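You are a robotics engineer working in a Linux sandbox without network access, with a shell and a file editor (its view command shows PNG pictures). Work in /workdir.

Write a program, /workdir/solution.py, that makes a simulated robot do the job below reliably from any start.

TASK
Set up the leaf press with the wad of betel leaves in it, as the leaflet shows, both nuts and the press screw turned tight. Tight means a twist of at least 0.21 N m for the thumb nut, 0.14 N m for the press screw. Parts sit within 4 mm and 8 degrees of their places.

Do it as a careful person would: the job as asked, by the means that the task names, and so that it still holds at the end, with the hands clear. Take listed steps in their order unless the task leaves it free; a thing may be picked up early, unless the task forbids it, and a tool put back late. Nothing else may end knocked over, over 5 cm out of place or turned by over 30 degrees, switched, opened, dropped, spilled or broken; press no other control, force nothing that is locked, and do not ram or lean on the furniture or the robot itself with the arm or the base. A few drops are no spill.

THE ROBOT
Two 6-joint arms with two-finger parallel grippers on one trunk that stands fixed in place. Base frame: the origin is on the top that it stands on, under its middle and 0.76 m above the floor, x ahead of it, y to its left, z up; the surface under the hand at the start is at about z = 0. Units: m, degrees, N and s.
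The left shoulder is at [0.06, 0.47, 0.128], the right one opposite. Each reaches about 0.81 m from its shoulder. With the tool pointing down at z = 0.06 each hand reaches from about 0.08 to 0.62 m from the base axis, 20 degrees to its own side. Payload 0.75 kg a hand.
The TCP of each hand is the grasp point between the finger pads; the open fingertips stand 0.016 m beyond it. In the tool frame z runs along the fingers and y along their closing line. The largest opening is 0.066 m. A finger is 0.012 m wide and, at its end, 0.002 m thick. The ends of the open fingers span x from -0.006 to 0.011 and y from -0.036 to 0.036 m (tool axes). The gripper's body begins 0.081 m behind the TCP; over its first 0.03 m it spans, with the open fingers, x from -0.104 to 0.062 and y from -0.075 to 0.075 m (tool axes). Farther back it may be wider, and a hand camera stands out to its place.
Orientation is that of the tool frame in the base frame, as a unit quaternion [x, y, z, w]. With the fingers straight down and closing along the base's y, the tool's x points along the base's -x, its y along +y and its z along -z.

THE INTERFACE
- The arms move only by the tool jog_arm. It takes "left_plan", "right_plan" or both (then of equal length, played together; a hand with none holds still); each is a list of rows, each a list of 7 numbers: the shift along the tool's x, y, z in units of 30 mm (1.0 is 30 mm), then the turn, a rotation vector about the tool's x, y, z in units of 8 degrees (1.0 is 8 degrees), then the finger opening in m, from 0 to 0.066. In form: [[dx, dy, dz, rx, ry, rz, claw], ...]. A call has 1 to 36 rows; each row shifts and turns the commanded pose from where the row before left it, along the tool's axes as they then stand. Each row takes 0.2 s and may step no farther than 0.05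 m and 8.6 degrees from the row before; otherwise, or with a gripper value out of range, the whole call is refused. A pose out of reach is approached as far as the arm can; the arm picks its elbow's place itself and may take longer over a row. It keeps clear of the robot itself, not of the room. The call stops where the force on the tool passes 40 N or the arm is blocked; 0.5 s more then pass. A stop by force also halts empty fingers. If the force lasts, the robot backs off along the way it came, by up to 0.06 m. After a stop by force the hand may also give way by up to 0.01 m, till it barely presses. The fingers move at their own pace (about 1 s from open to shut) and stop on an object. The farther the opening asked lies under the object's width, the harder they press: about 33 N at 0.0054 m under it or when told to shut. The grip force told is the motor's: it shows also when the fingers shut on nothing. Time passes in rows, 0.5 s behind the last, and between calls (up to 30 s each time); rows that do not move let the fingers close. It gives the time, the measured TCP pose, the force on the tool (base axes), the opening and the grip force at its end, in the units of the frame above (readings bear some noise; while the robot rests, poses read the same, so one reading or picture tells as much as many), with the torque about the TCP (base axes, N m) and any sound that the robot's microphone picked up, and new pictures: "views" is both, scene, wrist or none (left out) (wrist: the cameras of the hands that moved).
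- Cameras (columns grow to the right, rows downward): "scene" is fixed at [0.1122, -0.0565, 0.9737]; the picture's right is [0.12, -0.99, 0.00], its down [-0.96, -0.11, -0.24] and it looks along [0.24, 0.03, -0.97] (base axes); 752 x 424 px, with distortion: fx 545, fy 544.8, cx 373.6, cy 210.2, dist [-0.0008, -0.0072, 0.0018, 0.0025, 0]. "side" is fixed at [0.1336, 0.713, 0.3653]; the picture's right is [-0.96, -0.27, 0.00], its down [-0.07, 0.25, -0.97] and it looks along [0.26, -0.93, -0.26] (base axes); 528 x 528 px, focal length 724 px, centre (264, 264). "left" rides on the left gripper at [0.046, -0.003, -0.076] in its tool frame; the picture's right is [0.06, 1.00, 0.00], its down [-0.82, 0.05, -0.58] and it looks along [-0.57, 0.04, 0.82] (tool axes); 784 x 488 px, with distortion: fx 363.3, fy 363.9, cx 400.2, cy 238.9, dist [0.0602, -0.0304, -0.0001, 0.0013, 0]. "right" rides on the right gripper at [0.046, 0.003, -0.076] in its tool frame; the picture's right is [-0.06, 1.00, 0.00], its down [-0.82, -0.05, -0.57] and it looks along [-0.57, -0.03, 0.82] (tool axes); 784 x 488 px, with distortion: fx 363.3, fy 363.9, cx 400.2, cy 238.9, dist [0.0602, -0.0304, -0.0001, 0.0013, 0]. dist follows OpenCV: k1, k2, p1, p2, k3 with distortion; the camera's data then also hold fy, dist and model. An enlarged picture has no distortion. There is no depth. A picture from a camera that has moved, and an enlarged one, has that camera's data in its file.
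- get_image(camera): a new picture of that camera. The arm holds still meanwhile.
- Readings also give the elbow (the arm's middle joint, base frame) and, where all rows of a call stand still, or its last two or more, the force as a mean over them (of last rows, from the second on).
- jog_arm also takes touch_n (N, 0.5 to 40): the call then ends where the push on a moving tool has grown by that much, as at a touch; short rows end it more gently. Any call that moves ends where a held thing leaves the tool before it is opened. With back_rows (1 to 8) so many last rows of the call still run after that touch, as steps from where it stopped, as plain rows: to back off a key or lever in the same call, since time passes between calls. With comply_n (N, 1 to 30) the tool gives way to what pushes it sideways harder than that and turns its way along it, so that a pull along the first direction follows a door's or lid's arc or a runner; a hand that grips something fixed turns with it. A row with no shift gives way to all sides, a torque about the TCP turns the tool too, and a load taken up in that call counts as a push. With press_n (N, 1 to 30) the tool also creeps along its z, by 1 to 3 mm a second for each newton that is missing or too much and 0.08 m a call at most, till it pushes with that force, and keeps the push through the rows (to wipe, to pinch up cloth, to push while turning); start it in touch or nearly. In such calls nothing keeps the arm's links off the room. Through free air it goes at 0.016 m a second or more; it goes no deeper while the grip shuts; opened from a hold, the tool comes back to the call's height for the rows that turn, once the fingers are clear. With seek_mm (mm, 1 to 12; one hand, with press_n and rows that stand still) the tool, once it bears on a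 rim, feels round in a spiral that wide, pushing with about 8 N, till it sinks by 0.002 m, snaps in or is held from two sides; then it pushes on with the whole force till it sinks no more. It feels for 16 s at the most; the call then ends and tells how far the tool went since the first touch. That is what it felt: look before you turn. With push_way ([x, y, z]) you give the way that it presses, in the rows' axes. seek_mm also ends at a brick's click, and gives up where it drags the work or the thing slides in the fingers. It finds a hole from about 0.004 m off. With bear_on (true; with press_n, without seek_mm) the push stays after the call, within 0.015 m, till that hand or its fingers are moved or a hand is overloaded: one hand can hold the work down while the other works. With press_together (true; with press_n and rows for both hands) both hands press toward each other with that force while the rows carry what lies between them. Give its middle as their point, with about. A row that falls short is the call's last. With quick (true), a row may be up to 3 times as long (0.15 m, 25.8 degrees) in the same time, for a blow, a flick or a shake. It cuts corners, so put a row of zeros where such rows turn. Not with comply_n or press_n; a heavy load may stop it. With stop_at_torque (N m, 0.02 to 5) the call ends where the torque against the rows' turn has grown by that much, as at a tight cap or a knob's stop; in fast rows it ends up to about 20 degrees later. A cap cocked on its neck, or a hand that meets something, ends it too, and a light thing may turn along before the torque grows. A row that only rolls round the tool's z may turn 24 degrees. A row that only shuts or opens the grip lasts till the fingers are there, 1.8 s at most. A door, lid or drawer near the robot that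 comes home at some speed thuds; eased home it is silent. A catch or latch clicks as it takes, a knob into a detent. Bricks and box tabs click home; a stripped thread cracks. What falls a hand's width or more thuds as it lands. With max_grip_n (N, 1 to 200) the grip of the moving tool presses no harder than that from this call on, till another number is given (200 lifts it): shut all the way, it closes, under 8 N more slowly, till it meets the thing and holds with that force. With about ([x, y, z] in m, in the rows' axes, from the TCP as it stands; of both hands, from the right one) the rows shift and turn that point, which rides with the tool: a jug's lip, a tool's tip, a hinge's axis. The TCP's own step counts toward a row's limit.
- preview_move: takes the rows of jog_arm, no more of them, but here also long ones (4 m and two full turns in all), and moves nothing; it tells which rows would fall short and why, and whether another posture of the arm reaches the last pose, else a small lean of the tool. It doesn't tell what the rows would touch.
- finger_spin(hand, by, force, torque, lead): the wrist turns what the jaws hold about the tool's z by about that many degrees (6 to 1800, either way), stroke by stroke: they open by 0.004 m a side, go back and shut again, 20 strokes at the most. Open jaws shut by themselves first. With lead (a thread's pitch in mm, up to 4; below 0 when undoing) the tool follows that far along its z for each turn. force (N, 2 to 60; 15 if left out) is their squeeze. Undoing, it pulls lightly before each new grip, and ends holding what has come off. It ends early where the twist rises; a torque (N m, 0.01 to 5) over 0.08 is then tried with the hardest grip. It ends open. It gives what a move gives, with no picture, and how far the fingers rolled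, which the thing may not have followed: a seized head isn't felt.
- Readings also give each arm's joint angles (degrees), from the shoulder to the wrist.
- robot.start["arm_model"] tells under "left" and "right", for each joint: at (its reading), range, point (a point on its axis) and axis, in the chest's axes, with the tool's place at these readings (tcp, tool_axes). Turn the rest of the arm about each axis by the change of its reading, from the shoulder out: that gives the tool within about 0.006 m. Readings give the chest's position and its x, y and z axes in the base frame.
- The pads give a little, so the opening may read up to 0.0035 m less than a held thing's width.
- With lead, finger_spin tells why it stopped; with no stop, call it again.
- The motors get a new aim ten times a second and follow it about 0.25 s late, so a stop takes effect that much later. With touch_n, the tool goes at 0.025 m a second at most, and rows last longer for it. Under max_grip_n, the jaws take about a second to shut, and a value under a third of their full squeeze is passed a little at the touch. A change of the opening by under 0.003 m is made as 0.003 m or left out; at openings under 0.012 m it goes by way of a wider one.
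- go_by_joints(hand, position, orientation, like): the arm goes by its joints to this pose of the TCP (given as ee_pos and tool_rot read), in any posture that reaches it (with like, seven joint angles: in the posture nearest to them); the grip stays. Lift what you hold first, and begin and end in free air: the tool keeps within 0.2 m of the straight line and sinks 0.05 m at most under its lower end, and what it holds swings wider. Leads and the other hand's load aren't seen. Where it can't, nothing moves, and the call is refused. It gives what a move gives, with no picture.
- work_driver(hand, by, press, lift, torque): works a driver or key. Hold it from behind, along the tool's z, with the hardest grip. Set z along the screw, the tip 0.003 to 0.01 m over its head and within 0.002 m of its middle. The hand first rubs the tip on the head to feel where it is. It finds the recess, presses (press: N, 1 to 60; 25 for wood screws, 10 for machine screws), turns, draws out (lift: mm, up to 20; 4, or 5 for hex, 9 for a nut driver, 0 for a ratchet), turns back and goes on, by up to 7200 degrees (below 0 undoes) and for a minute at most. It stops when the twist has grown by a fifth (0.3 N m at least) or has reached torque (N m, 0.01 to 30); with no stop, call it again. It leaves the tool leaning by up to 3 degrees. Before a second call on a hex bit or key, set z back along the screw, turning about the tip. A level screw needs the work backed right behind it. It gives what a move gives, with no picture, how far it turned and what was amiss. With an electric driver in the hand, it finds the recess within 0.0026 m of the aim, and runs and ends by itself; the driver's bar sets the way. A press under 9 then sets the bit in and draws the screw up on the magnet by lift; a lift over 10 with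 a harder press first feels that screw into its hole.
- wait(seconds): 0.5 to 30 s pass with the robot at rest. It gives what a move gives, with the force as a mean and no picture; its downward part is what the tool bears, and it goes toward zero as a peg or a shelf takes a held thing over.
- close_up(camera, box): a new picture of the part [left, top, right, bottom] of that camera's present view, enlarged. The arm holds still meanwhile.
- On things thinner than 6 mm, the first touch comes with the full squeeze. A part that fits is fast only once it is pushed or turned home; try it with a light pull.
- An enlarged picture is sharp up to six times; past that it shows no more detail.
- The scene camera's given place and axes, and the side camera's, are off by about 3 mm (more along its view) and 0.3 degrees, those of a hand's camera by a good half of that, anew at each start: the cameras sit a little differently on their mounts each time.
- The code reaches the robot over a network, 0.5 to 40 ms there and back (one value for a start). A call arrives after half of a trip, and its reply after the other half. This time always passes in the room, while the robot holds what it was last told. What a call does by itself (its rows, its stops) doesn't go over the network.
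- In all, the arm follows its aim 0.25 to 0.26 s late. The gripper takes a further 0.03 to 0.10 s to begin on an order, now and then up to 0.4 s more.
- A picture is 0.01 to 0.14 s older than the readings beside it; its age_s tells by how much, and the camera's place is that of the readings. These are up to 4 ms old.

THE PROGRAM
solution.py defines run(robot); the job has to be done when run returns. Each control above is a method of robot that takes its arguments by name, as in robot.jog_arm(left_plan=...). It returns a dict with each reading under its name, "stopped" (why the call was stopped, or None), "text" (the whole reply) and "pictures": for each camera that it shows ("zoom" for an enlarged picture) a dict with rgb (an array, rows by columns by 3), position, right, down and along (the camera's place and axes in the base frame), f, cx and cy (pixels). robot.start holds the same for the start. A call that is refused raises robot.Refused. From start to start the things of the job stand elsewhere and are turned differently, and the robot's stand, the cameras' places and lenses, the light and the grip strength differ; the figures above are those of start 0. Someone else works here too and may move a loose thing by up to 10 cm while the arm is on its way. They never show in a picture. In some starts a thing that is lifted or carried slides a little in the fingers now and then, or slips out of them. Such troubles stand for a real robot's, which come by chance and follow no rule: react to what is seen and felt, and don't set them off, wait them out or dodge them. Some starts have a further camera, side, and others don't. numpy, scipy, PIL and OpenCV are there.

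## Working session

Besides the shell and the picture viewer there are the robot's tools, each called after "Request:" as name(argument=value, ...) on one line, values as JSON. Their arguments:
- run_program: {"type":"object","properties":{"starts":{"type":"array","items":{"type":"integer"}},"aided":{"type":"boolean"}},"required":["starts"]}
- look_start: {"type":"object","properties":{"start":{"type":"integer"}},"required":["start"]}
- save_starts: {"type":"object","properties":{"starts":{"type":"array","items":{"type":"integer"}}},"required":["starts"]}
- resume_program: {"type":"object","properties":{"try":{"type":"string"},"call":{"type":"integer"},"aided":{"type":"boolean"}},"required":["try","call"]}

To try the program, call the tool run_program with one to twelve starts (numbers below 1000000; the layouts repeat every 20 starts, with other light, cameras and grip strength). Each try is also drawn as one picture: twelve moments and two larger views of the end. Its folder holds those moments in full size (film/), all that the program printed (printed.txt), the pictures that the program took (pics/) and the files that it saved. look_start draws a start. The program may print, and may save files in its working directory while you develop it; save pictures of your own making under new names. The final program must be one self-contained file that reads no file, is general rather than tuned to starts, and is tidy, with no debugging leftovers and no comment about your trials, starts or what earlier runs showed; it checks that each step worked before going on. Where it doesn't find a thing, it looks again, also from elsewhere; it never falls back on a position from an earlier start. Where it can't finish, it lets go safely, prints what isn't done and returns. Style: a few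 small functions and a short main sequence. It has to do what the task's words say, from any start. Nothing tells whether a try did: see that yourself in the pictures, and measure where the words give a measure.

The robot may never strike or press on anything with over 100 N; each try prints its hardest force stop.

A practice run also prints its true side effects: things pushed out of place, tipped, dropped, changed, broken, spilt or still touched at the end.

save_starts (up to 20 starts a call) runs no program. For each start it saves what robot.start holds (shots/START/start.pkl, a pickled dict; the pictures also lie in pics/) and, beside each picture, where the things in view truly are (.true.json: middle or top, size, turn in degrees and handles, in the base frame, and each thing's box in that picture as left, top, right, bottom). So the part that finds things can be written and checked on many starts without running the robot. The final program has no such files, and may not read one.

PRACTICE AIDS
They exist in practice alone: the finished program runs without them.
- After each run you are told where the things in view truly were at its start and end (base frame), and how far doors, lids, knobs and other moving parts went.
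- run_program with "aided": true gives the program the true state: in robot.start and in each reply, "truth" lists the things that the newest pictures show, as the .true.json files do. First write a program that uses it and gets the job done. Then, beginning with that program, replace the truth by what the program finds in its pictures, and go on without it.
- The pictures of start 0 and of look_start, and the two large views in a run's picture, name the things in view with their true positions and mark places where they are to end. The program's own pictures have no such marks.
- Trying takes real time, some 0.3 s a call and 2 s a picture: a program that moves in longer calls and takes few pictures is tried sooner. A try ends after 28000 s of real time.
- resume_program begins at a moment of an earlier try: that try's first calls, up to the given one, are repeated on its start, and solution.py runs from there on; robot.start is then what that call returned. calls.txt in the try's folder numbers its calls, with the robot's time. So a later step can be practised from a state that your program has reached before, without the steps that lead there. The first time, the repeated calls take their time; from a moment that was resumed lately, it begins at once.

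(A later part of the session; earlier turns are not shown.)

```bash
cd /workdir && cat src/f_find.py src/f_fit.py src/f_room.py
```

```text
def above(x, low, high):
    return np.clip((x - low) / (high - low), 0, 1)


def colour_share(rgb, white, colour):
    """How well each pixel has the named colour, from 0 to 1."""
    rgb = rgb.astype(np.float32)
    c = np.log((rgb + 8) / white.astype(np.float32))
    red, blue, light = c[..., 0] - c[..., 1], c[..., 2] - c[..., 1], c.mean(axis=-1)
    plain = lambda: above(np.hypot(red, blue), 0.35, 0.18)
    return {
        "blue": lambda: above(blue, 0.08, 0.18) * above(blue - red, 0.25, 0.4),
        "teal": lambda: above(red, -0.15, -0.28) * above(abs(blue), 0.25, 0.15),
        "red": lambda: above(red, 0.15, 0.35) * above(red + 2 * blue, -0.4, -0.1),
        "green": lambda: above(red, -0.05, -0.15) * above(blue, -0.08, -0.2),
        "brass": lambda: np.maximum(above(blue, -0.28, -0.42) * above(abs(red), 0.55, 0.35), 0.8 * above(rgb[..., :2].min(axis=-1), 225, 245)),
        "white": lambda: plain() * above(light, -0.2, 0.3),
        "black": lambda: above(np.hypot(red, blue), 0.45, 0.25) * above(light, -0.25, -0.7),
        "steel": plain,
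    }[colour]()


def greens(view):
    """The same view, showing only how green each pixel is."""
    if view.greens is None:
        c = np.log((blur(view.rgb.astype(np.float32), 0.7) + 8) / view.white)
        share = above(c[..., 0] - c[..., 1], 0.05, -0.05) * above(c[..., 2] - c[..., 1], 0.06, -0.1)
        view.greens = copy.copy(view)
        view.greens.rgb, view.greens.slopes = np.dstack([share * 120 + 60] * 3).astype(np.uint8), None
    return view.greens


# kind: the radius of the circle that it shows from above and the height of that, the tilts it may stand at, the angles it may have fallen by,
# and its colours, each between two heights on it
LOOKS = {
    "frame": (0, 0.01, (0,), (), [("red", 0, 0.0155)]),
    "crossbar": (0, 0.016, (0, 30, -30, 55, -55, 90, -90), (90,), [("red", 0, 0.0111), ("brass", 0.0135, 1)]),
    "basket": (0.0232, 0.049, (17,), (76, 180), [("steel", 0, 1)]),
    "beaker": (0.0282, 0.052, (13,), (90,), [("steel", 0, 1)]),
    "piston": (0.0204, 0.0088, (17,), (109,), [("white", 0, 1)]),
    "wad": (0.0153, 0.0177, (), (90,), [("green", 0, 1)]),
    "screw": (0.019, 0.016, (), (90, 71, 180), [("black", 0.046, 0.061), ("steel", 0, 0.045)]),
    "nut": (0.0133, 0.014, (15, 45), (90, 180), [("brass", 0, 1)]),
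}
AREA = (0.04, -0.47), (560, 900), 0.001
SHIFTS = 0.0025 * np.array([(x, y, 0) for x in range(-7, 8) for y in range(-7, 8)])
ON_TABLE = np.array([0.01, 0.01, 1e-4, 1e-4, 1e-4, 0.1])
LOOSE = np.array([0.01, 0.01, 0.005, 0.2, 0.2, 0.2])


def mosaic(views, z, area=AREA):
    """The pictures laid on the level plane at height z, the sharpest on top; and where they show it."""
    total, weight = 0, 1e-9
    for view in views:
        w = (cv2.erode(view.ortho(view.free, *area, z), disc(1)) == 255) * np.float32(view.K[0, 0] / 500) ** 6
        total, weight = total + view.ortho(view.rgb, *area, z) * w[..., None], weight + w
    return (total / weight[..., None]).astype(np.uint8), weight > 1e-6


def changes(view, before):
    """Tells of points whether the two pictures of the fixed camera differ there."""
    change = np.log((blur(view.rgb, 1) + 15.0) / (blur(before.rgb, 1) + 15.0))
    mask = (blur(abs(change - np.median(change, axis=(0, 1))).max(axis=2), 1.5) > 0.17).astype(np.uint8)
    mask = cv2.morphologyEx(mask, cv2.MORPH_CLOSE, disc(3))
    return lambda P: sample(mask, view.project(P)) > 0


def find_board(kind, views):
    rgb, _ = mosaic(views, 0.008)
    mask = cv2.morphologyEx((colour_share(blur(rgb, 1), views[0].white, kind.split()[0]) > 0.5).astype(np.uint8), cv2.MORPH_OPEN, disc(5))
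    outlines = cv2.findContours(cv2.morphologyEx(mask, cv2.MORPH_CLOSE, disc(25)), cv2.RETR_EXTERNAL, cv2.CHAIN_APPROX_SIMPLE)[0]
    if not outlines:
        return None
    corners = cv2.boxPoints(cv2.minAreaRect(max(outlines, key=cv2.contourArea))) * AREA[2] + AREA[0]
    along = max(corners[1] - corners[0], corners[2] - corners[1], key=np.linalg.norm)
    short = max(0, 0.32 - np.linalg.norm(along)) / 2
    tries = [pose(turn_z(np.arctan2(along[1], along[0]) + half), (*(corners.mean(axis=0) + unit(along) * shift), 0))
             for half in (0, np.pi) for shift in (-short, short)]
    T, found, _ = max((fit(SHAPES[kind], T, views, ON_TABLE, (0.004, 0.002, 0.001)) for T in tries), key=lambda result: result[1])
    return T if found > 0.2 else None


class Level:
    """The pictures on one level plane, to search it for flat figures where that is allowed."""
    V, U = np.mgrid[-110:111, -110:111] * AREA[2]

    def __init__(self, views, z, allowed):
        v, u = np.mgrid[:AREA[1][1], :AREA[1][0]]
        P = np.dstack([u * AREA[2] + AREA[0][0], v * AREA[2] + AREA[0][1], u * 0 + z])
        rgb, ok = mosaic(views, z)
        use = ok & allowed(P)
        x, y, w, h = cv2.boundingRect(cv2.dilate(use.astype(np.uint8), np.ones(self.U.shape, np.uint8)) if use.any() else u.astype(np.uint8))
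        self.P, self.use, ok, img = (a[y:y + h, x:x + w] for a in (P, use, ok, blur(rgb.astype(np.float32), 1)))
        gx, gy = (cv2.Scharr(img, cv2.CV_32F, *way) / (32 * (blur(img.mean(axis=2), 3)[..., None] + 25)) for way in ((1, 0), (0, 1)))
        xx, yy, xy = ((a * b).sum(axis=2) for a, b in ((gx, gx), (gy, gy), (gx, gy)))
        scale = cv2.erode(ok.astype(np.uint8), disc(4)) / (xx + yy + 0.05 ** 2)
        self.eye, self.grain = views[0].eye, ((xx - yy) * scale, 2 * xy * scale)
        self.soft = [blur(grain, 1.2) for grain in self.grain]
        self.colour = functools.cache(lambda name: colour_share(img, views[0].white, name) * ok)

    @staticmethod
    def mean(img, where, factor=1):
        return cv2.filter2D(img.astype(np.float32), -1, (where * factor / where.sum()).astype(np.float32))

    def edge(self, where, normal):
        return self.mean(self.grain[0], where, np.cos(2 * normal)) + self.mean(self.grain[1], where, np.sin(2 * normal))

    def circle(self, radius, colour):
        r, share = np.hypot(self.U, self.V), self.colour(colour)
        score = self.edge(np.exp(-0.5 * ((r - radius) / 0.0015) ** 2), np.arctan2(self.V, self.U))
        return score + 0.5 * self.mean(share, r < radius) - 0.2 * self.mean(share, abs(r - radius - 0.008) < 0.004)

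    def turned(self, yaw):
        return self.U * np.cos(yaw) + self.V * np.sin(yaw), abs(self.V * np.cos(yaw) - self.U * np.sin(yaw))

    def slabs(self, kind, count):
        """For each of the spots where a red rectangle of its size lies, the poses that the frame or the crossbar may have there."""
        red, yaws, half = self.colour("red"), np.radians(np.arange(0, 180, 5)), SHAPES[kind].boxes[0, 1]
        outside = [np.maximum(abs(along) - half[0], across - half[1]) for along, across in map(self.turned, yaws)]
        scores = np.array([self.mean(red, (by < 0) & (by > -0.02)) - 0.7 * self.mean(red, abs(by - 0.006) < 0.005) for by in outside])
        for at in self.peaks(scores.max(axis=0), count):
            turns = [turn_z(yaws[scores[:, at[0], at[1]].argmax()]) @ rot([np.radians(roll), 0, 0]) for roll in LOOKS[kind][2]]
            yield [pose(R, self.P[at] - R @ (x, y, half[2] / 2) - UP * half[2] / 2) for R in turns for x in (0, 0.006, -0.006) for y in (0, 0.004, -0.004)]

    def cast(self, P):
        """Where the eye sees these points on the level, in pixels."""
        return ((self.eye + (P - self.eye) * (self.P[0, 0] - self.eye)[2] / (P - self.eye)[..., 2:]) - self.P[0, 0])[..., :2] / AREA[2]

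    def scan(self, kind, T):
        """The pose near T at which the part's edges and colours suit the level best, and a score for that."""
        shape, eye = SHAPES[kind], apply(inv(T), self.eye)
        P, tangent = shape.edges(eye, 0.004)
        along = unit(self.cast(apply(T, P + 1e-4 * tangent)) - self.cast(apply(T, P)) + 1e-12)
        spots, angle = self.cast(apply(T, P) + SHIFTS[:, None]), 2 * np.arctan2(along[:, 1], along[:, 0])
        hits = np.maximum(0, -sample(self.soft[0], spots) * np.cos(angle) - sample(self.soft[1], spots) * np.sin(angle))
        shares = [sample(self.colour(colour), self.cast(apply(T, Q) + SHIFTS[:, None])).mean(axis=1) for colour, Q in painted(kind, eye, 40)]
        score = coverage(hits, along) * (0.15 + np.mean(shares, axis=0))
        return pose(p=SHIFTS[score.argmax()]) @ T, score.max()

    def fallen(self, kind, count):
        """For each of the spots that have most of its colour, the poses that the part may have fallen into."""
        colour, low, high = LOOKS[kind][-1][0]
        blobs = blur((self.colour(colour) + (colour == "steel")) * self.use, 400 * LOOKS[kind][0])
        stances = [resting(kind, angle, yaw, UP * 0.004) for angle in LOOKS[kind][3] for yaw in np.radians(range(0, 360, 360 if angle == 180 else 10))]
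        middles = [apply(T, UP * (low + min(high, 2 * SHAPES[kind].middle[2])) / 2) for T in stances]
        for at in self.peaks(blobs, count):
            ray = self.P[at] - self.eye
            tries = [pose(p=self.eye + ray * (m - self.eye)[2] / ray[2] - m) @ T for T, m in zip(stances, middles)]
            yield [T for T, _ in sorted((self.scan(kind, T) for T in tries), key=lambda result: -result[1])[:8]]

    def peaks(self, score, count):
        rows, columns = np.nonzero((score == cv2.dilate(score, disc(7))) & self.use)
        best = np.argsort(-score[rows, columns])[:count]
        return list(zip(rows[best], columns[best]))


def resting(kind, angle, yaw, point):
    """The part tipped by angle and turned by yaw, with its middle over the point and its underside at the point's height."""
    R = turn_z(yaw) @ rot(np.radians(angle) * np.eye(3)[int(kind != "crossbar")])
    return pose(R, point - np.r_[(R @ SHAPES[kind].middle)[:2], (SHAPES[kind].points @ R[2]).min()])


def guesses(kind, views, allowed, count, fallen=False):
    """For each of the likeliest spots in these pictures from one eye, the poses that the part may have there."""
    radius, height, tilts, _, ((colour, _, _), *_) = LOOKS[kind]
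    level = Level(views, height + 0.006, allowed)
    if colour == "red":
        return list(level.slabs(kind, count))
    if kind == "screw":
        return list(level.fallen(kind, 1 + 2 * count))
    turns = [np.eye(3)] + [rot(np.radians(a) * turn_z(b)[0]) for a in tilts for b in np.arange(6) * np.pi / 3]
    found = [[pose(R, level.P[at] - R[:, 2] * height) for R in turns] for at in level.peaks(level.circle(radius, colour), count)]
    return found + list(level.fallen(kind, fallen * (1 + 2 * count)))


def painted(kind, eye, count):
    """For each of the part's colours, points that have it and that the eye sees, in the part's frame."""
    shape = SHAPES[kind]
    for colour, low, high in LOOKS[kind][-1]:
        P = shape.points[(shape.points[:, 2] >= low) & (shape.points[:, 2] <= high)]
        P = P[np.linspace(0, len(P) - 1, min(count, len(P))).astype(int)]
        P = P[~shape.hides(P, eye)]
        if len(P):
            yield colour, P


def coloured(kind, T, views, others=()):
    """The share of the part's visible surface that has its colours."""
    shares = []
    for view in views:
        for colour, P in painted(kind, apply(inv(T), view.eye), 120) if view.shows(T[:3, 3], -100) else ():
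            P = apply(T, P)
            seen = sample(view.free, view.project(P)[None])[0] == 255
            for other, place in others:
                seen &= ~other.hides(apply(inv(place), P), apply(inv(place), view.eye), 0.16)
            shares += list(colour_share(sample(view.rgb, view.project(P)[None])[0], view.white, colour)[seen])
    return np.mean(shares) if shares else 0


def refit(kind, T, views, spread, widths, others=()):
    """The part's pose near T, a score for how well it fits the pictures, and the share of it that is in sight.
    The wad's soft outline tells nothing of its tilt."""
    shown = views
    if kind == "wad":
        shown, spread = views + [greens(view) for view in views], spread * (1, 1, 0.3, 0.003, 0.003, 1)
    turns = (0, -0.35, 0.35) if kind == "screw" and widths[0] > 0.002 else (0,)
    T, found, sight = max((fit(SHAPES[kind], spun(T, turn), shown, spread, widths, others) for turn in turns), key=lambda result: result[1])
    return T, found * min(1, 0.5 + sight) * (0.35 + 0.65 * coloured(kind, T, views, others) if kind in LOOKS else 1), sight


def best_fit(kind, tries, views, others=(), spread=None):
    """Of these guesses, the pose that fits the pictures best, its score, and the share of it that is in sight."""
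    spread = (ON_TABLE if kind == "frame" or "board" in kind else LOOSE) if spread is None else spread
    fine = np.clip(min(0.8 * np.linalg.norm(view.eye - tries[0][:3, 3]) / view.K[0, 0] for view in views), 0.0003, 0.001)
    if len(tries) > 15:
        tries = sorted(tries, key=lambda T: -refit(kind, T, views[:1], spread, (0.003,), others)[1])[:10]
    for widths, count in (((0.003, 0.0015), 4), ((0.0015, 0.0008, fine, fine), 1)):
        results = sorted((refit(kind, T, views, spread, widths, others) for T in tries), key=lambda result: -result[1])
        tries = [T for T, _, _ in results[:count]]
    return results[0]
def sample(img, uv):
    uv = uv.astype(np.float32)
    return cv2.remap(img, uv[..., 0], uv[..., 1], cv2.INTER_LINEAR)


def slopes(view):
    if view.slopes is None:
        img = blur(view.rgb.astype(np.float32), 0.8)
        level = blur(img.mean(axis=2), 3)[..., None] + 25
        view.slopes = [cv2.Scharr(img, cv2.CV_32F, *way) / (32 * level) for way in ((1, 0), (0, 1))]
    return view.slopes


def edge_marks(view, shape, T, width, others):
    """Per model edge point: how it moves across the edge with the pose, and the picture's edges near it."""
    eye = view.eye
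    pixel = np.linalg.norm(T[:3, 3] - eye) / view.K[0, 0]
    P, tangent = shape.edges(apply(inv(T), eye), max(3 * pixel, 0.0015, width / 2))
    P, tangent = apply(T, P), tangent @ T[:3, :3].T
    uv = view.project(P)
    keep = sample(view.free, uv[None])[0] == 255
    for other, place in others:
        keep &= ~other.hides(apply(inv(place), P), apply(inv(place), eye), 0.16)
    if keep.sum() < 6:
        return None
    P, tangent, uv = P[keep], tangent[keep], uv[keep]
    along = unit(view.project(P + 1e-4 * tangent) - uv + 1e-12)
    normal = along[:, ::-1] * (1, -1)
    G = np.stack([((view.project(P + 1e-5 * e) - uv) * normal).sum(axis=1) * 1e5 for e in np.eye(3)], axis=1)
    sigma = max(width / pixel, 0.9)
    t = np.arange(-np.ceil(2.5 * sigma) - 1, np.ceil(2.5 * sigma) + 2)
    spots = uv[:, None] + normal[:, None] * t[:, None]
    gx, gy = (sum(sample(g, spots + k * along[:, None]) for k in (-1.2, 0, 1.2)) / 3 for g in slopes(view))
    across, aside = (np.linalg.norm(gx * n[:, None, :1] + gy * n[:, None, 1:], axis=2) for n in (normal, along))
    a, b, c = across[:, :-2], across[:, 1:-1], across[:, 2:]
    strength = b ** 2 / (b ** 2 + 6 * aside[:, 1:-1] ** 2 + 0.045 ** 2) * ((b >= a) & (b > c))
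    strength *= sample(view.free, spots[:, 1:-1]) == 255
    offset = t[1:-1] + np.clip(0.5 * (c - a) / (2 * b - a - c + 1e-9), -0.5, 0.5)
    return np.c_[G, np.cross(P - T[:3, 3], G)], offset, strength, sigma, keep.mean(), along


def coverage(hits, tangents):
    """The share of the edge points that were found, with edges of all directions counting alike."""
    doubled = (tangents @ (1, 1j)) ** 2
    spread = lambda weights: (weights @ abs(doubled)) ** 2 - 0.9 * abs(weights @ doubled) ** 2
    return np.sqrt(spread(hits) / spread(np.ones(len(tangents))))


def fit(shape, T, views, spread, widths=(0.002, 0.001, 0.0005, 0.0003), others=(), about=None):
    """Lays the shape's edges on the pictures' edges. spread: how far each of the six pose values may be off; lobes turn freely.
    Gives the pose, the share of the edges that were found, and the share that was in sight."""
    about, binds = T if about is None else about, np.eye(6)
    if shape.lobed < np.inf:
        binds[3:, 3:] -= 0.95 * np.outer(T[:3, 2], T[:3, 2])
    stiff = binds @ np.diag(1 / np.square(spread)) @ binds
    found = sight = 0.0
    views = [view for view in views if view.shows(apply(T, shape.middle), -0.3 * view.free.shape[0])]
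    for width in widths:
        marks = [m for m in (edge_marks(view, shape, T, width, others) for view in views) if m]
        if not marks:
            return T, 0.0, 0.0
        x, away = np.zeros(6), gap(T, about)
        for _ in range(5):
            H, g, hits = stiff.copy(), -stiff @ (away + x), []
            for J, offset, strength, sigma, *_ in marks:
                miss = offset - (J @ x)[:, None]
                w = strength * np.exp(-0.5 * (miss / sigma) ** 2)
                weight = 1 / (w.sum(axis=1) + 0.15) / (2.5 * sigma) ** 2
                H += J.T @ (J * (w.sum(axis=1) * weight)[:, None])
                g += J.T @ ((w * miss).sum(axis=1) * weight)
                hits.append(w.max(axis=1))
            x += np.linalg.solve(H, g)
        T = nudge(T, x)
        found = np.average([coverage(hit, m[5]) for hit, m in zip(hits, marks)], weights=[len(hit) for hit in hits])
        sight = max(m[4] for m in marks)
    return T, found, sight
class Room:
    """How high things stand over each spot of the table, to keep the hand clear of them."""
    CORNER, SIZE, STEP = np.array([-0.2, -0.78]), (640, 1040), 0.0015
    MARGINS = (1, 2, 4, 8)

    def __init__(self, things, dishes):
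        x, y = self.CORNER[:, None, None] + np.mgrid[:self.SIZE[0], :self.SIZE[1]] * self.STEP
        self.height = np.where((np.hypot(x, y) < 0.05) | ((x < 0) & (abs(y) < 0.05)), 1, 0).astype(np.float32)
        boards = np.vstack([thing.points for thing in things if "board" in thing.kind])
        self.far = boards[:, 0].max()
        self.height = np.maximum(self.height, np.clip((x - self.far - 0.015) * 1.5, 0, 0.28)).astype(np.float32)
        self.sides = boards[:, 1].min() - 0.015, boards[:, 1].max() + 0.015
        np.maximum.at(self.height, self.cells(dishes[(dishes[:, 1] < self.sides[0]) | (dishes[:, 1] > self.sides[1])]), 0.03)
        for thing in things:
            P = apply(thing.T, thing.shape.skin)
            np.maximum.at(self.height, self.cells(P), P[:, 2].astype(np.float32))
        self.wider = np.stack([cv2.dilate(self.height, disc(r)) for r in self.MARGINS], axis=-1)

    def cells(self, P):
        return tuple(np.clip(((P[:, :2] - self.CORNER) / self.STEP + 0.5).astype(int), 0, np.array(self.SIZE) - 1).T)

    def clearance(self, P, above=0.001):
        """How many of the sideways margins these points keep."""
        return int((self.wider[self.cells(P)] + above < P[:, 2:]).all(axis=0).sum())

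    def risk(self, P):
        """What it costs to pass with these points."""
        room = (P[:, 2:] - self.wider[self.cells(P)]).min(axis=0)
        return (10, 1, 0.2, 0.03, 0)[(room > (-0.002, 0.002, 0.008, 0.02)).sum()] + 3 * self.trespass(P)

    def ground(self, P):
        """The lowest and the highest of what lies under these points and close around them."""
        around = np.vstack([P + (x, y, 0) for x in (-0.004, 0.004) for y in (-0.004, 0.004)])
        heights = self.height[self.cells(around)]
        return heights.min(), heights.max()

    def bears(self, P, slack):
        """Whether a thing with these points rests on something, neither in the air nor inside something else."""
        sunk = self.height[self.cells(P)] - P[:, 2]
        return sunk.max() > -slack and (sunk > slack).mean() < 0.25

    def between_boards(self, P):
        return (P[..., 1] > self.sides[0] - 0.02) & (P[..., 1] < self.sides[1] + 0.02) & (P[..., 0] < self.far + 0.02)

    def trespass(self, P):
        """How far the points reach, low down, past the boards' outer edges, where the other dishes stand."""
        y = P[P[:, 2] < 0.055, 1]
        return max(0, self.sides[0] - y.min(), y.max() - self.sides[1]) if len(y) else 0

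    def in_sight(self, eye, point):
        P = between(point + unit(eye - point) * 0.012, eye, 0.003)
        return self.clearance(P) > 1
```

```bash
cd /workdir && cat src/g_arm.py src/h_plan.py
```

```text
DOWN = np.diag([-1.0, 1.0, -1.0])
OPEN = 0.066
POLE = np.array([-0.03, 0.0])
SAG = np.radians([0, -0.3, 0.1, 0, 0, 0])
FRICTION = np.radians([0.22, 0.6, 0.55, 0.15, 0.25, 0.25])
SLACK = np.radians([0.035, 0.08, 0.1, 0.08, 0.1, 0.2])
PACE = 1 / np.radians([3.5, 3, 5, 7, 7, 8])


class Trouble(Exception):
    """A step didn't work."""


class Moved(Trouble):
    """The frame or a board isn't where it was."""


class Arm:
    """One arm. Poses are true ones in the cloth's frame; the joints' own errors are learnt from the hand's pictures."""

    def __init__(self, robot, side):
        self.robot, self.side = robot, side
        chest = pose(np.array(robot.start["chest axes"], float).T, robot.start["chest position"])
        self.told = self.true = Linkage(apply(chest, robot.start["arm_model"][side]["point"][1]))
        self.doubt = np.diag(np.square([0.02, 0.02, 0.02, 0.06, 0.06, 0.04, 0.01, 0.008, 0.004, 0.006, 0.006, 0.001, 0.001, 0.002]))
        self.claw, self.lead, self.held, self.placed = OPEN, SAG, None, False
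        self.take(robot.start)
        self.aim = self.seen_at = self.q
        self.lens = View(robot.start["pictures"][side])
        self.eye = self.calibrate(self.lens)

    def take(self, reply):
        get = lambda key: reply[f"{self.side}_{key}"]
        self.read = pose(Rotation.from_quat(get("tool_rot")).as_matrix(), get("ee_pos"))
        self.q, self.width, self.reply = self.told.solve(self.read), get("grip_width"), reply
        self.force, self.twist = np.array(get("ft_force")), -self.read[:3, 2] @ get("moment")
        return reply

    @property
    def tool(self):
        return self.true.forward(self.q)

    def calibrate(self, view):
        """The camera's pose on the hand, from the fingers in its picture."""
        view.T = inv(self.read) @ view.told
        fingers = Fingers(self.width)
        tries = [fit(fingers, pose(p=(x, y, 0)), [view], [0.002] * 3 + [0.003] * 3, (0.001, 0.0005, 0.0003, 0.0002), about=np.eye(4))
                 for x in (-0.003, 0, 0.003) for y in (-0.002, 0, 0.002)]
        return inv(max(tries, key=lambda t: t[1])[0]) @ view.T

    def look(self, cloth):
        """A picture of the hand's camera, placed by the cloth in it; the arm learns where it truly is."""
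        view = View(self.robot.get_image(camera=self.side)["pictures"][self.side], self.lens.white)
        fingers = Fingers(self.width)
        for piece in fingers.both(Fingers.WEDGE) + fingers.both(Fingers.ROOT):
            view.cover(piece, 3, self.eye)
        clear = view.free.copy()
        if self.held:
            for piece in self.held.shape.pieces:
                view.cover(apply(self.held.in_hand, piece), 8, self.eye)
        self.placed |= self.learn(cloth, view)
        view.free, view.T = clear, self.tool @ self.eye
        return view

    def learn(self, cloth, view):
        """Corrects the arm's errors by the cloth in the picture, unless that is too little to outweigh what is known."""
        self.doubt[:6, :6] += np.eye(6) * (0.0004 + 0.0006 * np.abs(self.q - self.seen_at).max()) ** 2
        self.seen_at, start = self.q, self.true.errors
        camera = lambda errors: Linkage(self.told.shoulder, errors).forward(self.q) @ self.eye
        J = np.array([gap(camera(start + 1e-5 * e), camera(start)) * 1e5 for e in np.eye(len(start))]).T
        expected = J @ self.doubt @ J.T
        for rough in (False, True)[int(np.trace(expected[:3, :3]) > 0.004 ** 2):]:
            found = cloth.locate(view, camera(start), rough)
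            if found:
                T, noise, count = found
                weight, off = np.linalg.inv(expected + noise + np.diag([0.0001] * 3 + [0.0004] * 3) ** 2), gap(T, camera(start))
                if count >= (25 if rough else 10) and off @ weight @ off < 40 + count:
                    gain, errors = self.doubt @ J.T @ weight, start
                    for _ in range(3):
                        errors = start + gain @ (gap(T, camera(errors)) + J @ (errors - start))
                    self.true, self.doubt = Linkage(self.told.shoulder, errors), self.doubt - gain @ J @ self.doubt
                    return True
        return False

    def rows_to(self, aim):
        """The rows that take the commanded pose to that of these joint angles."""
        start = self.told.forward(self.aim)
        move, self.aim = gap(self.told.forward(aim), start), aim
        n = 1 + int(max(np.linalg.norm(move[:3]) / 0.048, np.degrees(np.linalg.norm(move[3:])) / 8.4))
        axes = [rot(move[3:] * i / n) @ start[:3, :3] for i in range(n)]
        return [[*(move[:3] @ R / n / 0.03), *(np.degrees(move[3:] @ R) / n / 8), self.claw] for R in axes]

    def still(self, n):
        return [[0] * 6 + [self.claw]] * n

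    def play(self, rows, may_stop=False, **options):
        """Runs the rows and tells whether they were stopped. Trouble where they shouldn't be, or the part has left the fingers."""
        for i in range(0, len(rows), 36):
            plan = [[float(v) for v in row] for row in rows[i:i + 36]]
            stopped = self.take(self.robot.jog_arm(**{self.side + "_plan": plan}, **options))["stopped"]
            short = any("out of reach" in key for key in self.reply)
            if stopped or "press_n" in options:
                self.aim, self.lead = self.q, np.zeros(6)
            elif short:
                self.aim = self.q + self.lead
            if self.held and (self.width < 0.004 or "left the tool" in str(stopped)):
                self.held, lost, T = None, self.held, self.tool @ self.held.in_hand
                lost.T = lifted(T, 0.004 - apply(T, lost.shape.points)[:, 2].min())
                raise Trouble(f"the {lost.kind} left the fingers")
            if short or (stopped and not may_stop):
                raise Trouble(stopped or f"the {self.side} arm falls short")
        return bool(stopped)

    def follow(self, path, rest=1):
        """Goes through these joint angles. Each joint's aim leads it by what its friction holds back,
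        and by what it fell short of in the last move."""
        at, short, rows = self.q, self.aim - self.q - self.lead, []
        for q in np.clip(path, *Linkage.LIMITS):
            moves = abs(q - at) > SLACK
            self.lead = np.where(moves, SAG + FRICTION * np.sign(q - at), self.lead)
            at = np.where(moves, q, at)
            rows += self.rows_to(at + self.lead + short)
        self.play(rows + self.still(rest))

    def roll(self, angle, rest=0, pace=24, **options):
        """Turns the last joint alone, by at most pace degrees a row."""
        n = 1 + int(abs(np.degrees(angle)) / pace)
        self.aim = self.aim + angle * np.eye(6)[5]
        return self.play([[0] * 5 + [np.degrees(angle) / n / 8, self.claw]] * n + self.still(rest), **options)

    def go(self, goal, step=0.01):
        """Goes straight to goal, or as far as the arm stretches."""
        start = self.tool
        move = gap(self.toward(start, goal), start)
        n = 1 + int(max(np.linalg.norm(move[:3]) / step, np.linalg.norm(move[3:]) / (8 * step)))
        self.follow([self.true.solve(nudge(start, move * i / n)) for i in range(1, n + 1)])

    def toward(self, start, goal):
        """The last pose on the line from start to goal that the arm reaches."""
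        line = (nudge(start, gap(goal, start) * share) for share in np.linspace(1, 0, 11))
        return next((T for T in line if self.strain(T) < np.inf), start)

    def ease(self, goal, way=-UP, point=(0, 0, 0.02), within=1, steer=0.8):
        """Feels its way in small steps till the point of the tool is at its place in goal, or till the hand bears on something.
        Where it arrives too far to the side, it takes a new run-up. Gives how much of the way is left."""
        free, left, point, run_ups = max(2, -self.force @ way), np.inf, pose(p=point), 2
        for count in range(25):
            miss, before, push = gap(goal @ point, self.tool @ point), left, -self.force @ way
            left = miss[:3] @ way
            miss[:3] -= way * left
            moving = before - left > 0.0008
            if count == 1 and moving and not self.held:
                free = max(free, push)
            if push > free + (5 if moving else 3.2):
                break
            free += 0.25 * moving * (push - free)
            step = np.clip(0.7 * left, 0.0015, 0.006)
            if left < 0.001:
                if not run_ups or max(np.linalg.norm(miss[:3]), -left / 2) < within:
                    break
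                step, run_ups = left - 0.005, run_ups - 1
            self.follow([self.true.solve(nudge(self.tool @ point, steer * miss + np.r_[way * step, 0, 0, 0]) @ inv(point))], 0)
        return left

    def seek(self):
        """Presses down lightly and feels round for the hole."""
        self.relax()
        self.play(self.still(4), may_stop=True, press_n=6, seek_mm=4, push_way=[float(v) for v in -self.tool[2, :3]])

    def relax(self):
        """Takes the push off whatever the hand touches."""
        self.lead = SAG
        self.play(self.rows_to(self.q + self.lead))

    def fingers(self, opening, force=None):
        self.claw = float(np.clip(opening, 0, OPEN))
        self.play(self.still(4), **({"max_grip_n": force} if force else {}))

    @property
    def parking(self):
        return downward(0, (0.25, self.told.shoulder[1], 0.27))

    def cloud(self):
        hand = hand_points(max(self.claw, self.width))
        return np.vstack([hand, apply(self.held.in_hand, self.held.shape.points)]) if self.held else hand

    def cramped(self, T):
        """Whether the arm at this pose comes too near the camera's post or its own base."""
        base, wrist, shares = self.told.shoulder, apply(T, -self.true.hand), np.array([[0], [0.25], [0.5], [1]])
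        arm, hand = wrist + shares * (base - wrist), wrist + shares * (T[:3, 3] - wrist)
        return near(POLE, 0.125)(np.vstack([arm, hand])).any() or near(base, 0.18)(hand).any()

    def strain(self, T):
        """How awkward a pose is for the arm; infinite out of reach."""
        spare = np.degrees(self.true.spare(self.true.solve(T)))
        if (spare < (2, 1, 4, 3, 1, 3)).any() or self.cramped(T):
            return np.inf
        return (np.clip(1 - spare / (20, 10, 35, 20, 12, 25), 0, 1) ** 2).sum() * 2 + 1 + T[2, 2]

    def travel(self, goal, room):
        """Goes to goal by the shortest of some ways that keeps well clear of everything."""
        cloud, start, end = self.cloud(), self.q, self.true.solve(goal)
        raised = lambda q, a: np.clip(q + np.radians(a) * np.array([0, -1, 0.3, 0, 0.7 * np.cos(q[3]), 0]), *Linkage.LIMITS)
        rng = np.random.default_rng(0)
        ways = [[start, raised(start, a), raised(end, b), end] for a in (0, 5, 10, 18, 28) for b in (0, 5, 10, 18, 28)]
        ways += [[start, raised(start, a), raised((start + end) / 2 + rng.normal(0, 0.3, 6), 20), raised(end, a), end] for a in (0, 5, 12) * 20]
        length = lambda way: np.linalg.norm(np.diff(way, axis=0)[:, :3], axis=1).sum()
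        least, best = 25, None
        for way in sorted(ways, key=length):
            path, cost = joint_line(way), length(way)
            for q in np.vstack([np.linspace(a, b, 4)[1:] for a, b in zip([start, *path], path)]):
                if cost > least:
                    break
                T = self.true.forward(q)
                cost += room.risk(apply(T, cloud)) + 2 * self.cramped(T)
            if cost < least:
                least, best = cost, path
        if best is None:
            raise Trouble(f"the {self.side} arm finds no clear way")
        self.lead = self.aim - self.q
        self.follow(best, 2)


def joint_line(way):
    """Joint angles through these corners, a row's worth apart."""
    return np.vstack([between(a * PACE, b * PACE, 1)[1:] / PACE for a, b in zip(way, way[1:]) if (a != b).any()] or way[-1:])


def close_up(robot, camera, view, point, radius):
    middle = view.project(np.asarray(point, float))
    half = view.K[0, 0] * radius / np.linalg.norm(view.eye - point)
    size = np.array(view.rgb.shape[1::-1])
    half = np.minimum(max(half, size[1] / 12) * size / size[1], size / 2)
    if np.any(middle < 0) or np.any(middle > size):
        return None
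    middle = np.clip(middle, half, size - half)
    box = [int(v) for v in (*(middle - half), *(middle + half))]
    return View(robot.close_up(camera=camera, box=box)["pictures"]["zoom"], view.white)


def downward(yaw, p):
    """The tool pointing down; at yaw 0 its camera looks along the base's x."""
    return pose(rot(UP * yaw) @ DOWN, p)
PADS, TIPS = 0.003, 0.0169  # the middle of the pads along the tool's x, and the finger ends along its z
SIGHT = np.array([-0.47, 0, 0.88])  # from the hand's camera to the pads
TURNING = (45, -45, 60, -60, 75, -75, 90, -90, 105, -105, 120, -120, 135, -135)
# kind: the squeeze, and its grips: the width there, the fingers' opening round that, the height on the part's axis,
# how far the finger ends go past that, and the leans of the tool from the axis
GRIPS = {
    "beaker": (15, [(0.058, 0.066, 0.046, 0.005, (0, 15, -15)), (0.058, 0.066, 0.026, 0.006, TURNING)]),
    "basket": (15, [(0.0486, 0.06, 0.043, 0.006, (0, 15, -15)), (0.0486, 0.06, 0.018, 0.006, TURNING[6:]), (0.0486, 0.06, 0.041, 0.005, TURNING[:6])]),
    "wad": (1.2, [(0.033, 0.048, 0.011, 0.0035, (0, 15, -15)), (0.033, 0.048, 0.009, 0.004, TURNING[:8])]),
    "piston": (10, [(0.016, 0.032, 0.039, 0.007, (0, 15, -15, 30, -30)), (0.016, 0.032, 0.027, 0.005, TURNING)]),
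    "crossbar": (30, [(0.03, 0.042, 0.0055, 0.0025, (0, 15, -15, 25, -25))]),
    "nut": (19, [(0.027, 0.04, 0.009, 0.005, (0, 6, -6, 20, -20, 35, -35)), (0.027, 0.04, 0.009, 0.004, TURNING),
                 (0.016, 0.032, 0.002, 0.003, (135, -135, 150, -150))]),
    "screw": (22, [(0.04, 0.057, 0.054, 0.01, (0, 6, -6, 20, -20)), (0.04, 0.057, 0.054, 0.008, TURNING),
                   (0.012, 0.028, 0.01, 0.007, TURNING[10:] + (150, -150)), (0.012, 0.026, 0.036, 0.0045, TURNING[6:])]),
}
# kind: how far it goes down its thread, the thread's pitch, and the twist that is asked for
THREADS = {"nut": (0.0065, 0.00125, 0.21), "screw": (0.01, 0.00175, 0.14)}


class Thing:
    """T: its pose, None while it is held or not found. views: the hand's pictures that last showed it.
    origin: where it was last picked up. not_at: spots where it was looked for in vain. askew: it may lie tilted without showing it."""

    def __init__(self, kind):
        self.kind, self.shape = kind, SHAPES[kind]
        self.T = self.in_hand = self.seat = self.origin = None
        self.views, self.not_at, self.seated, self.askew = [], [], False, False

    @property
    def points(self):
        return apply(self.T, self.shape.points)

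    @property
    def middle(self):
        return apply(self.T, self.shape.middle)

    def at_seat(self, T):
        """Whether the part at T stands upright in its seat, or on its thread."""
        if self.seat.host.T is None:
            return False
        off = apply(T, self.shape.middle) - apply(self.seat.T, self.shape.middle)
        return np.linalg.norm(off[:2]) < 0.006 and T[2, 2] > 0.95 and -0.025 < off[2] < 0.012

    def spins(self, T, grasp, sway):
        """Turns about its own axis that leave the part at T as it is. Where it lies, they keep the fingers level, within sway steps."""
        if self.kind == "crossbar":
            return np.array([0, np.pi])
        steps = np.arange(24) if abs(T[2, 2]) > 0.5 else np.add.outer((0, 12), np.arange(-sway, sway + 1)).ravel()
        return np.arctan2(T[2, 1], T[2, 0]) + np.arctan2(grasp.T[0, 1], grasp.T[1, 1]) + SPINS[steps]


class Place:
    """A pose for a part, on a host or on the table. rim: how high over it the part may meet an edge.
    floor: how high over it the finger ends have to stay. snug: it leaves the part next to no play. tipped: the part falls flat from it."""

    def __init__(self, local, host=None, rim=0.0, floor=-1.0, snug=False, tipped=False):
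        self.local, self.host, self.rim, self.floor, self.snug, self.tipped, self.misses = local, host, rim, floor, snug, tipped, 0

    @property
    def T(self):
        return self.host.T @ self.local if self.host else self.local

    def fall(self, grasp):
        """From how high a part in this grasp has to be let go."""
        return max(0, self.floor - apply(grasp.T, grasp.hand)[:, 2].min())


class Grasp:
    """The tool's pose T in a part's frame, the hand's points as it opens there, and what speaks against this grasp and against seating with it.
    The camera should look at a thread aslant from above, and the wad falls straightest from upright fingers."""

    def __init__(self, kind, T, width, opening, cost=0):
        self.T, self.width, self.opening, self.cost, self.hand = T, width, opening, cost, hand_points(opening)
        self.lean, steep = np.degrees(np.arccos(np.clip(-T[2, 2], -1, 1))), -T[2, :3] @ SIGHT
        self.seating = max(0, 25 * (steep - 0.87), 12 * (0.4 - steep)) if kind in THREADS else float(kind == "wad" and self.lean > 5)
        if abs(T[2, 1]) > 0.14 or self.lean > (100 if kind in THREADS else 35):
            self.seating = np.inf


def grasps(kind):
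    """The tool leans about its closing line and, to take a bar that lies askew by its edges or its faces, rolls.
    Low parts may be taken less deep, and the bar off its middle."""
    ways = [(0, 0, lean, *grip) for *grip, leans in GRIPS[kind][1] for lean in leans]
    if kind == "crossbar":
        ways += [(0, roll, 0, 0.03, 0.042, 0.0055, 0.0045) for roll in (12, -12, 20, -20)]
        ways = [(x, *way[1:]) for way in ways for x in (0, 0.02, -0.02)]
        ways += [(x, roll, 0, 0.011, 0.022, 0.0055, -0.005) for roll in (82, -82, 90, -90) for x in (0.023, -0.023)]
    return [Grasp(kind, pose(rot([np.radians(roll), 0, 0]) @ turn_y(np.radians(lean)) @ DOWN, (x, 0, height)) @ pose(p=(-PADS, 0, depth - less - TIPS)),
                  width, opening, 40 * abs(x) + 400 * less + 0.3 * (0 < abs(lean) < 10) + 0.03 * min(abs(roll), 90 - abs(roll)))
            for x, roll, lean, width, opening, height, depth in ways for less in (0, 0.0025)[:1 + (kind in ("crossbar", "nut"))]]


def held_grasp(arm):
    return Grasp(arm.held.kind, inv(arm.held.in_hand), arm.width, arm.width + 0.012)


def effort(arm, room, hand, tool, lift):
    """How hard it is to work at this tool pose, and to leave it backward or upward; infinite where it can't be done."""
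    cost = arm.strain(tool)
    if cost == np.inf or arm.strain(backed(tool, 0.015)) == np.inf:
        return np.inf
    P = apply(tool, hand)
    margin = min(room.clearance(P), room.clearance(P - 0.02 * tool[:3, 2]))
    return max(cost, arm.strain(lifted(tool, lift))) + (np.inf, 2.5, 0.8, 0.2, 0)[margin] + 25 * room.trespass(P)


def best_spin(arm, grasp, room, thing, place=None, lift=0.03):
    """The effort of taking the part with this grasp, or of leaving it at the place, and the part's easiest turn for that."""
    extra = grasp.seating if place is thing.seat else 0
    if extra == np.inf:
        return extra, 0
    T, lift = (lifted(place.T, place.fall(grasp)), max(0, place.rim - place.fall(grasp)) + 0.012) if place else (thing.T, lift)
    tools = [(spun(T, angle) @ grasp.T, angle) for angle in thing.spins(T, grasp, 0 if place else 2)]
    return min((extra + effort(arm, room, grasp.hand, tool, lift) + 0.05 * abs(arm.true.solve(tool) - arm.q).max(), angle) for tool, angle in tools)


def stands(room, kind):
    """Free level places to set a part down on, upright and lying, or the bar flat and tipped, the roomiest first."""
    tall = cv2.distanceTransform((room.height < 0.01).astype(np.uint8), cv2.DIST_L2, 3) * room.STEP
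    spots = np.array([(x, y, 0) for x in np.arange(0.1, room.far - 0.03, 0.015) for y in np.arange(room.sides[0] + 0.04, room.sides[1] - 0.04, 0.015)])
    spots = spots[np.argsort(0.15 * abs(spots[:, 1]) - np.minimum(tall[room.cells(spots)], 0.09))]
    bar = kind == "crossbar"
    stances = [(0, yaw) for yaw in (SPINS[:12:3] if bar else SPINS[:int(kind != "screw")])]
    stances += [(angle, yaw) for yaw in SPINS[::3] for angle in ((30, 50) if bar else LOOKS[kind][3][:1])]
    places = []
    for angle, yaw in stances:
        T, taken = resting(kind, angle, yaw, np.zeros(3)), []
        P = apply(T, SHAPES[kind].points[::3])
        for spot in spots:
            if len(taken) < (3 if angle or bar else 8) and all(np.linalg.norm(spot - other) > 0.08 for other in taken):
                low, high = room.ground(P * 1.15 + spot)
                if high < min(0.009, low + 0.001) and room.clearance(P + spot + UP * 0.012) == 4:
                    taken.append(spot)
                    places.append(Place(pose(T[:3, :3], T[:3, 3] + spot + UP * high), tipped=bar and angle > 0))
    return places


def route(arms, room, thing):
    """The first move of the easiest way for the part to its seat, straight or with new grasps at stops on the table:
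    the arm, its grasp, and the place to bring the part to."""
    efforts = lambda holds, places: np.array([[best_spin(*hold, room, thing, place)[0] for hold in holds] for place in places])
    holds = [(arm, grasp) for grasp in grasps(thing.kind) for arm in arms]
    first = [(arm, held_grasp(arm)) for arm in arms if arm.held] or holds
    costs = np.array([grasp.cost for _, grasp in holds])
    taking = efforts(holds, [None])[0] + costs if first is holds else 0
    places = [thing.seat]
    total = taking + efforts(first, places)
    if total.min() > 2.5 or thing.askew:
        places += stands(room, thing.kind)
        table = efforts(holds, places)
        hops = (table[:, None] + table[None] + costs).min(axis=2) + 2
        onward = np.where([place.tipped for place in places], 8, np.r_[0, hops[1:, 0]])
        for _ in range(2):
            onward = np.minimum(onward, (hops + onward).min(axis=1))
        total = taking + (table if first is holds else efforts(first, places)) + onward[:, None]
        total[0] += 50 * thing.askew
    if total.min() == np.inf:
        raise Trouble(f"no way to bring the {thing.kind} to its place")
    place, hold = np.unravel_index(total.argmin(), total.shape)
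    return *first[hold], places[place]


def viewpoint(arm, room, point, distance, unlike=()):
    """A clear tool pose from which the hand's camera sees the point, from another side than the views in unlike."""
    options, cloud = [], arm.cloud() if arm.held else hand_points(OPEN)
    for yaw in SPINS:
        for far, lean in ((1, 0), (1, -0.3), (1, 0.3), (1.15, 0.15), (1.3, 0), (1.3, 0.35), (1.7, 0), (1.7, 0.35), (1.7, -0.35)):
            R = turn_z(yaw) @ turn_y(-lean) @ DOWN
            way = R @ arm.eye[:3, 2]
            T = pose(R, point - way * distance * far - R @ arm.eye[:3, 3])
            same = max([way @ unit(point - view.eye) for view in unlike], default=0)
            cost = arm.strain(T) + 2 * far + 0.2 * abs(arm.true.solve(T) - arm.q).max() + 15 * max(0, same - 0.85)
            options.append((cost, len(options), T))
    for cost, _, T in sorted(options):
        P = apply(T, cloud)
        if cost < np.inf and P[:, 2].min() > 0.068 and room.clearance(P, 0.025) == 4 and room.in_sight(apply(T, arm.eye[:3, 3]), point):
            return T
    return None
```

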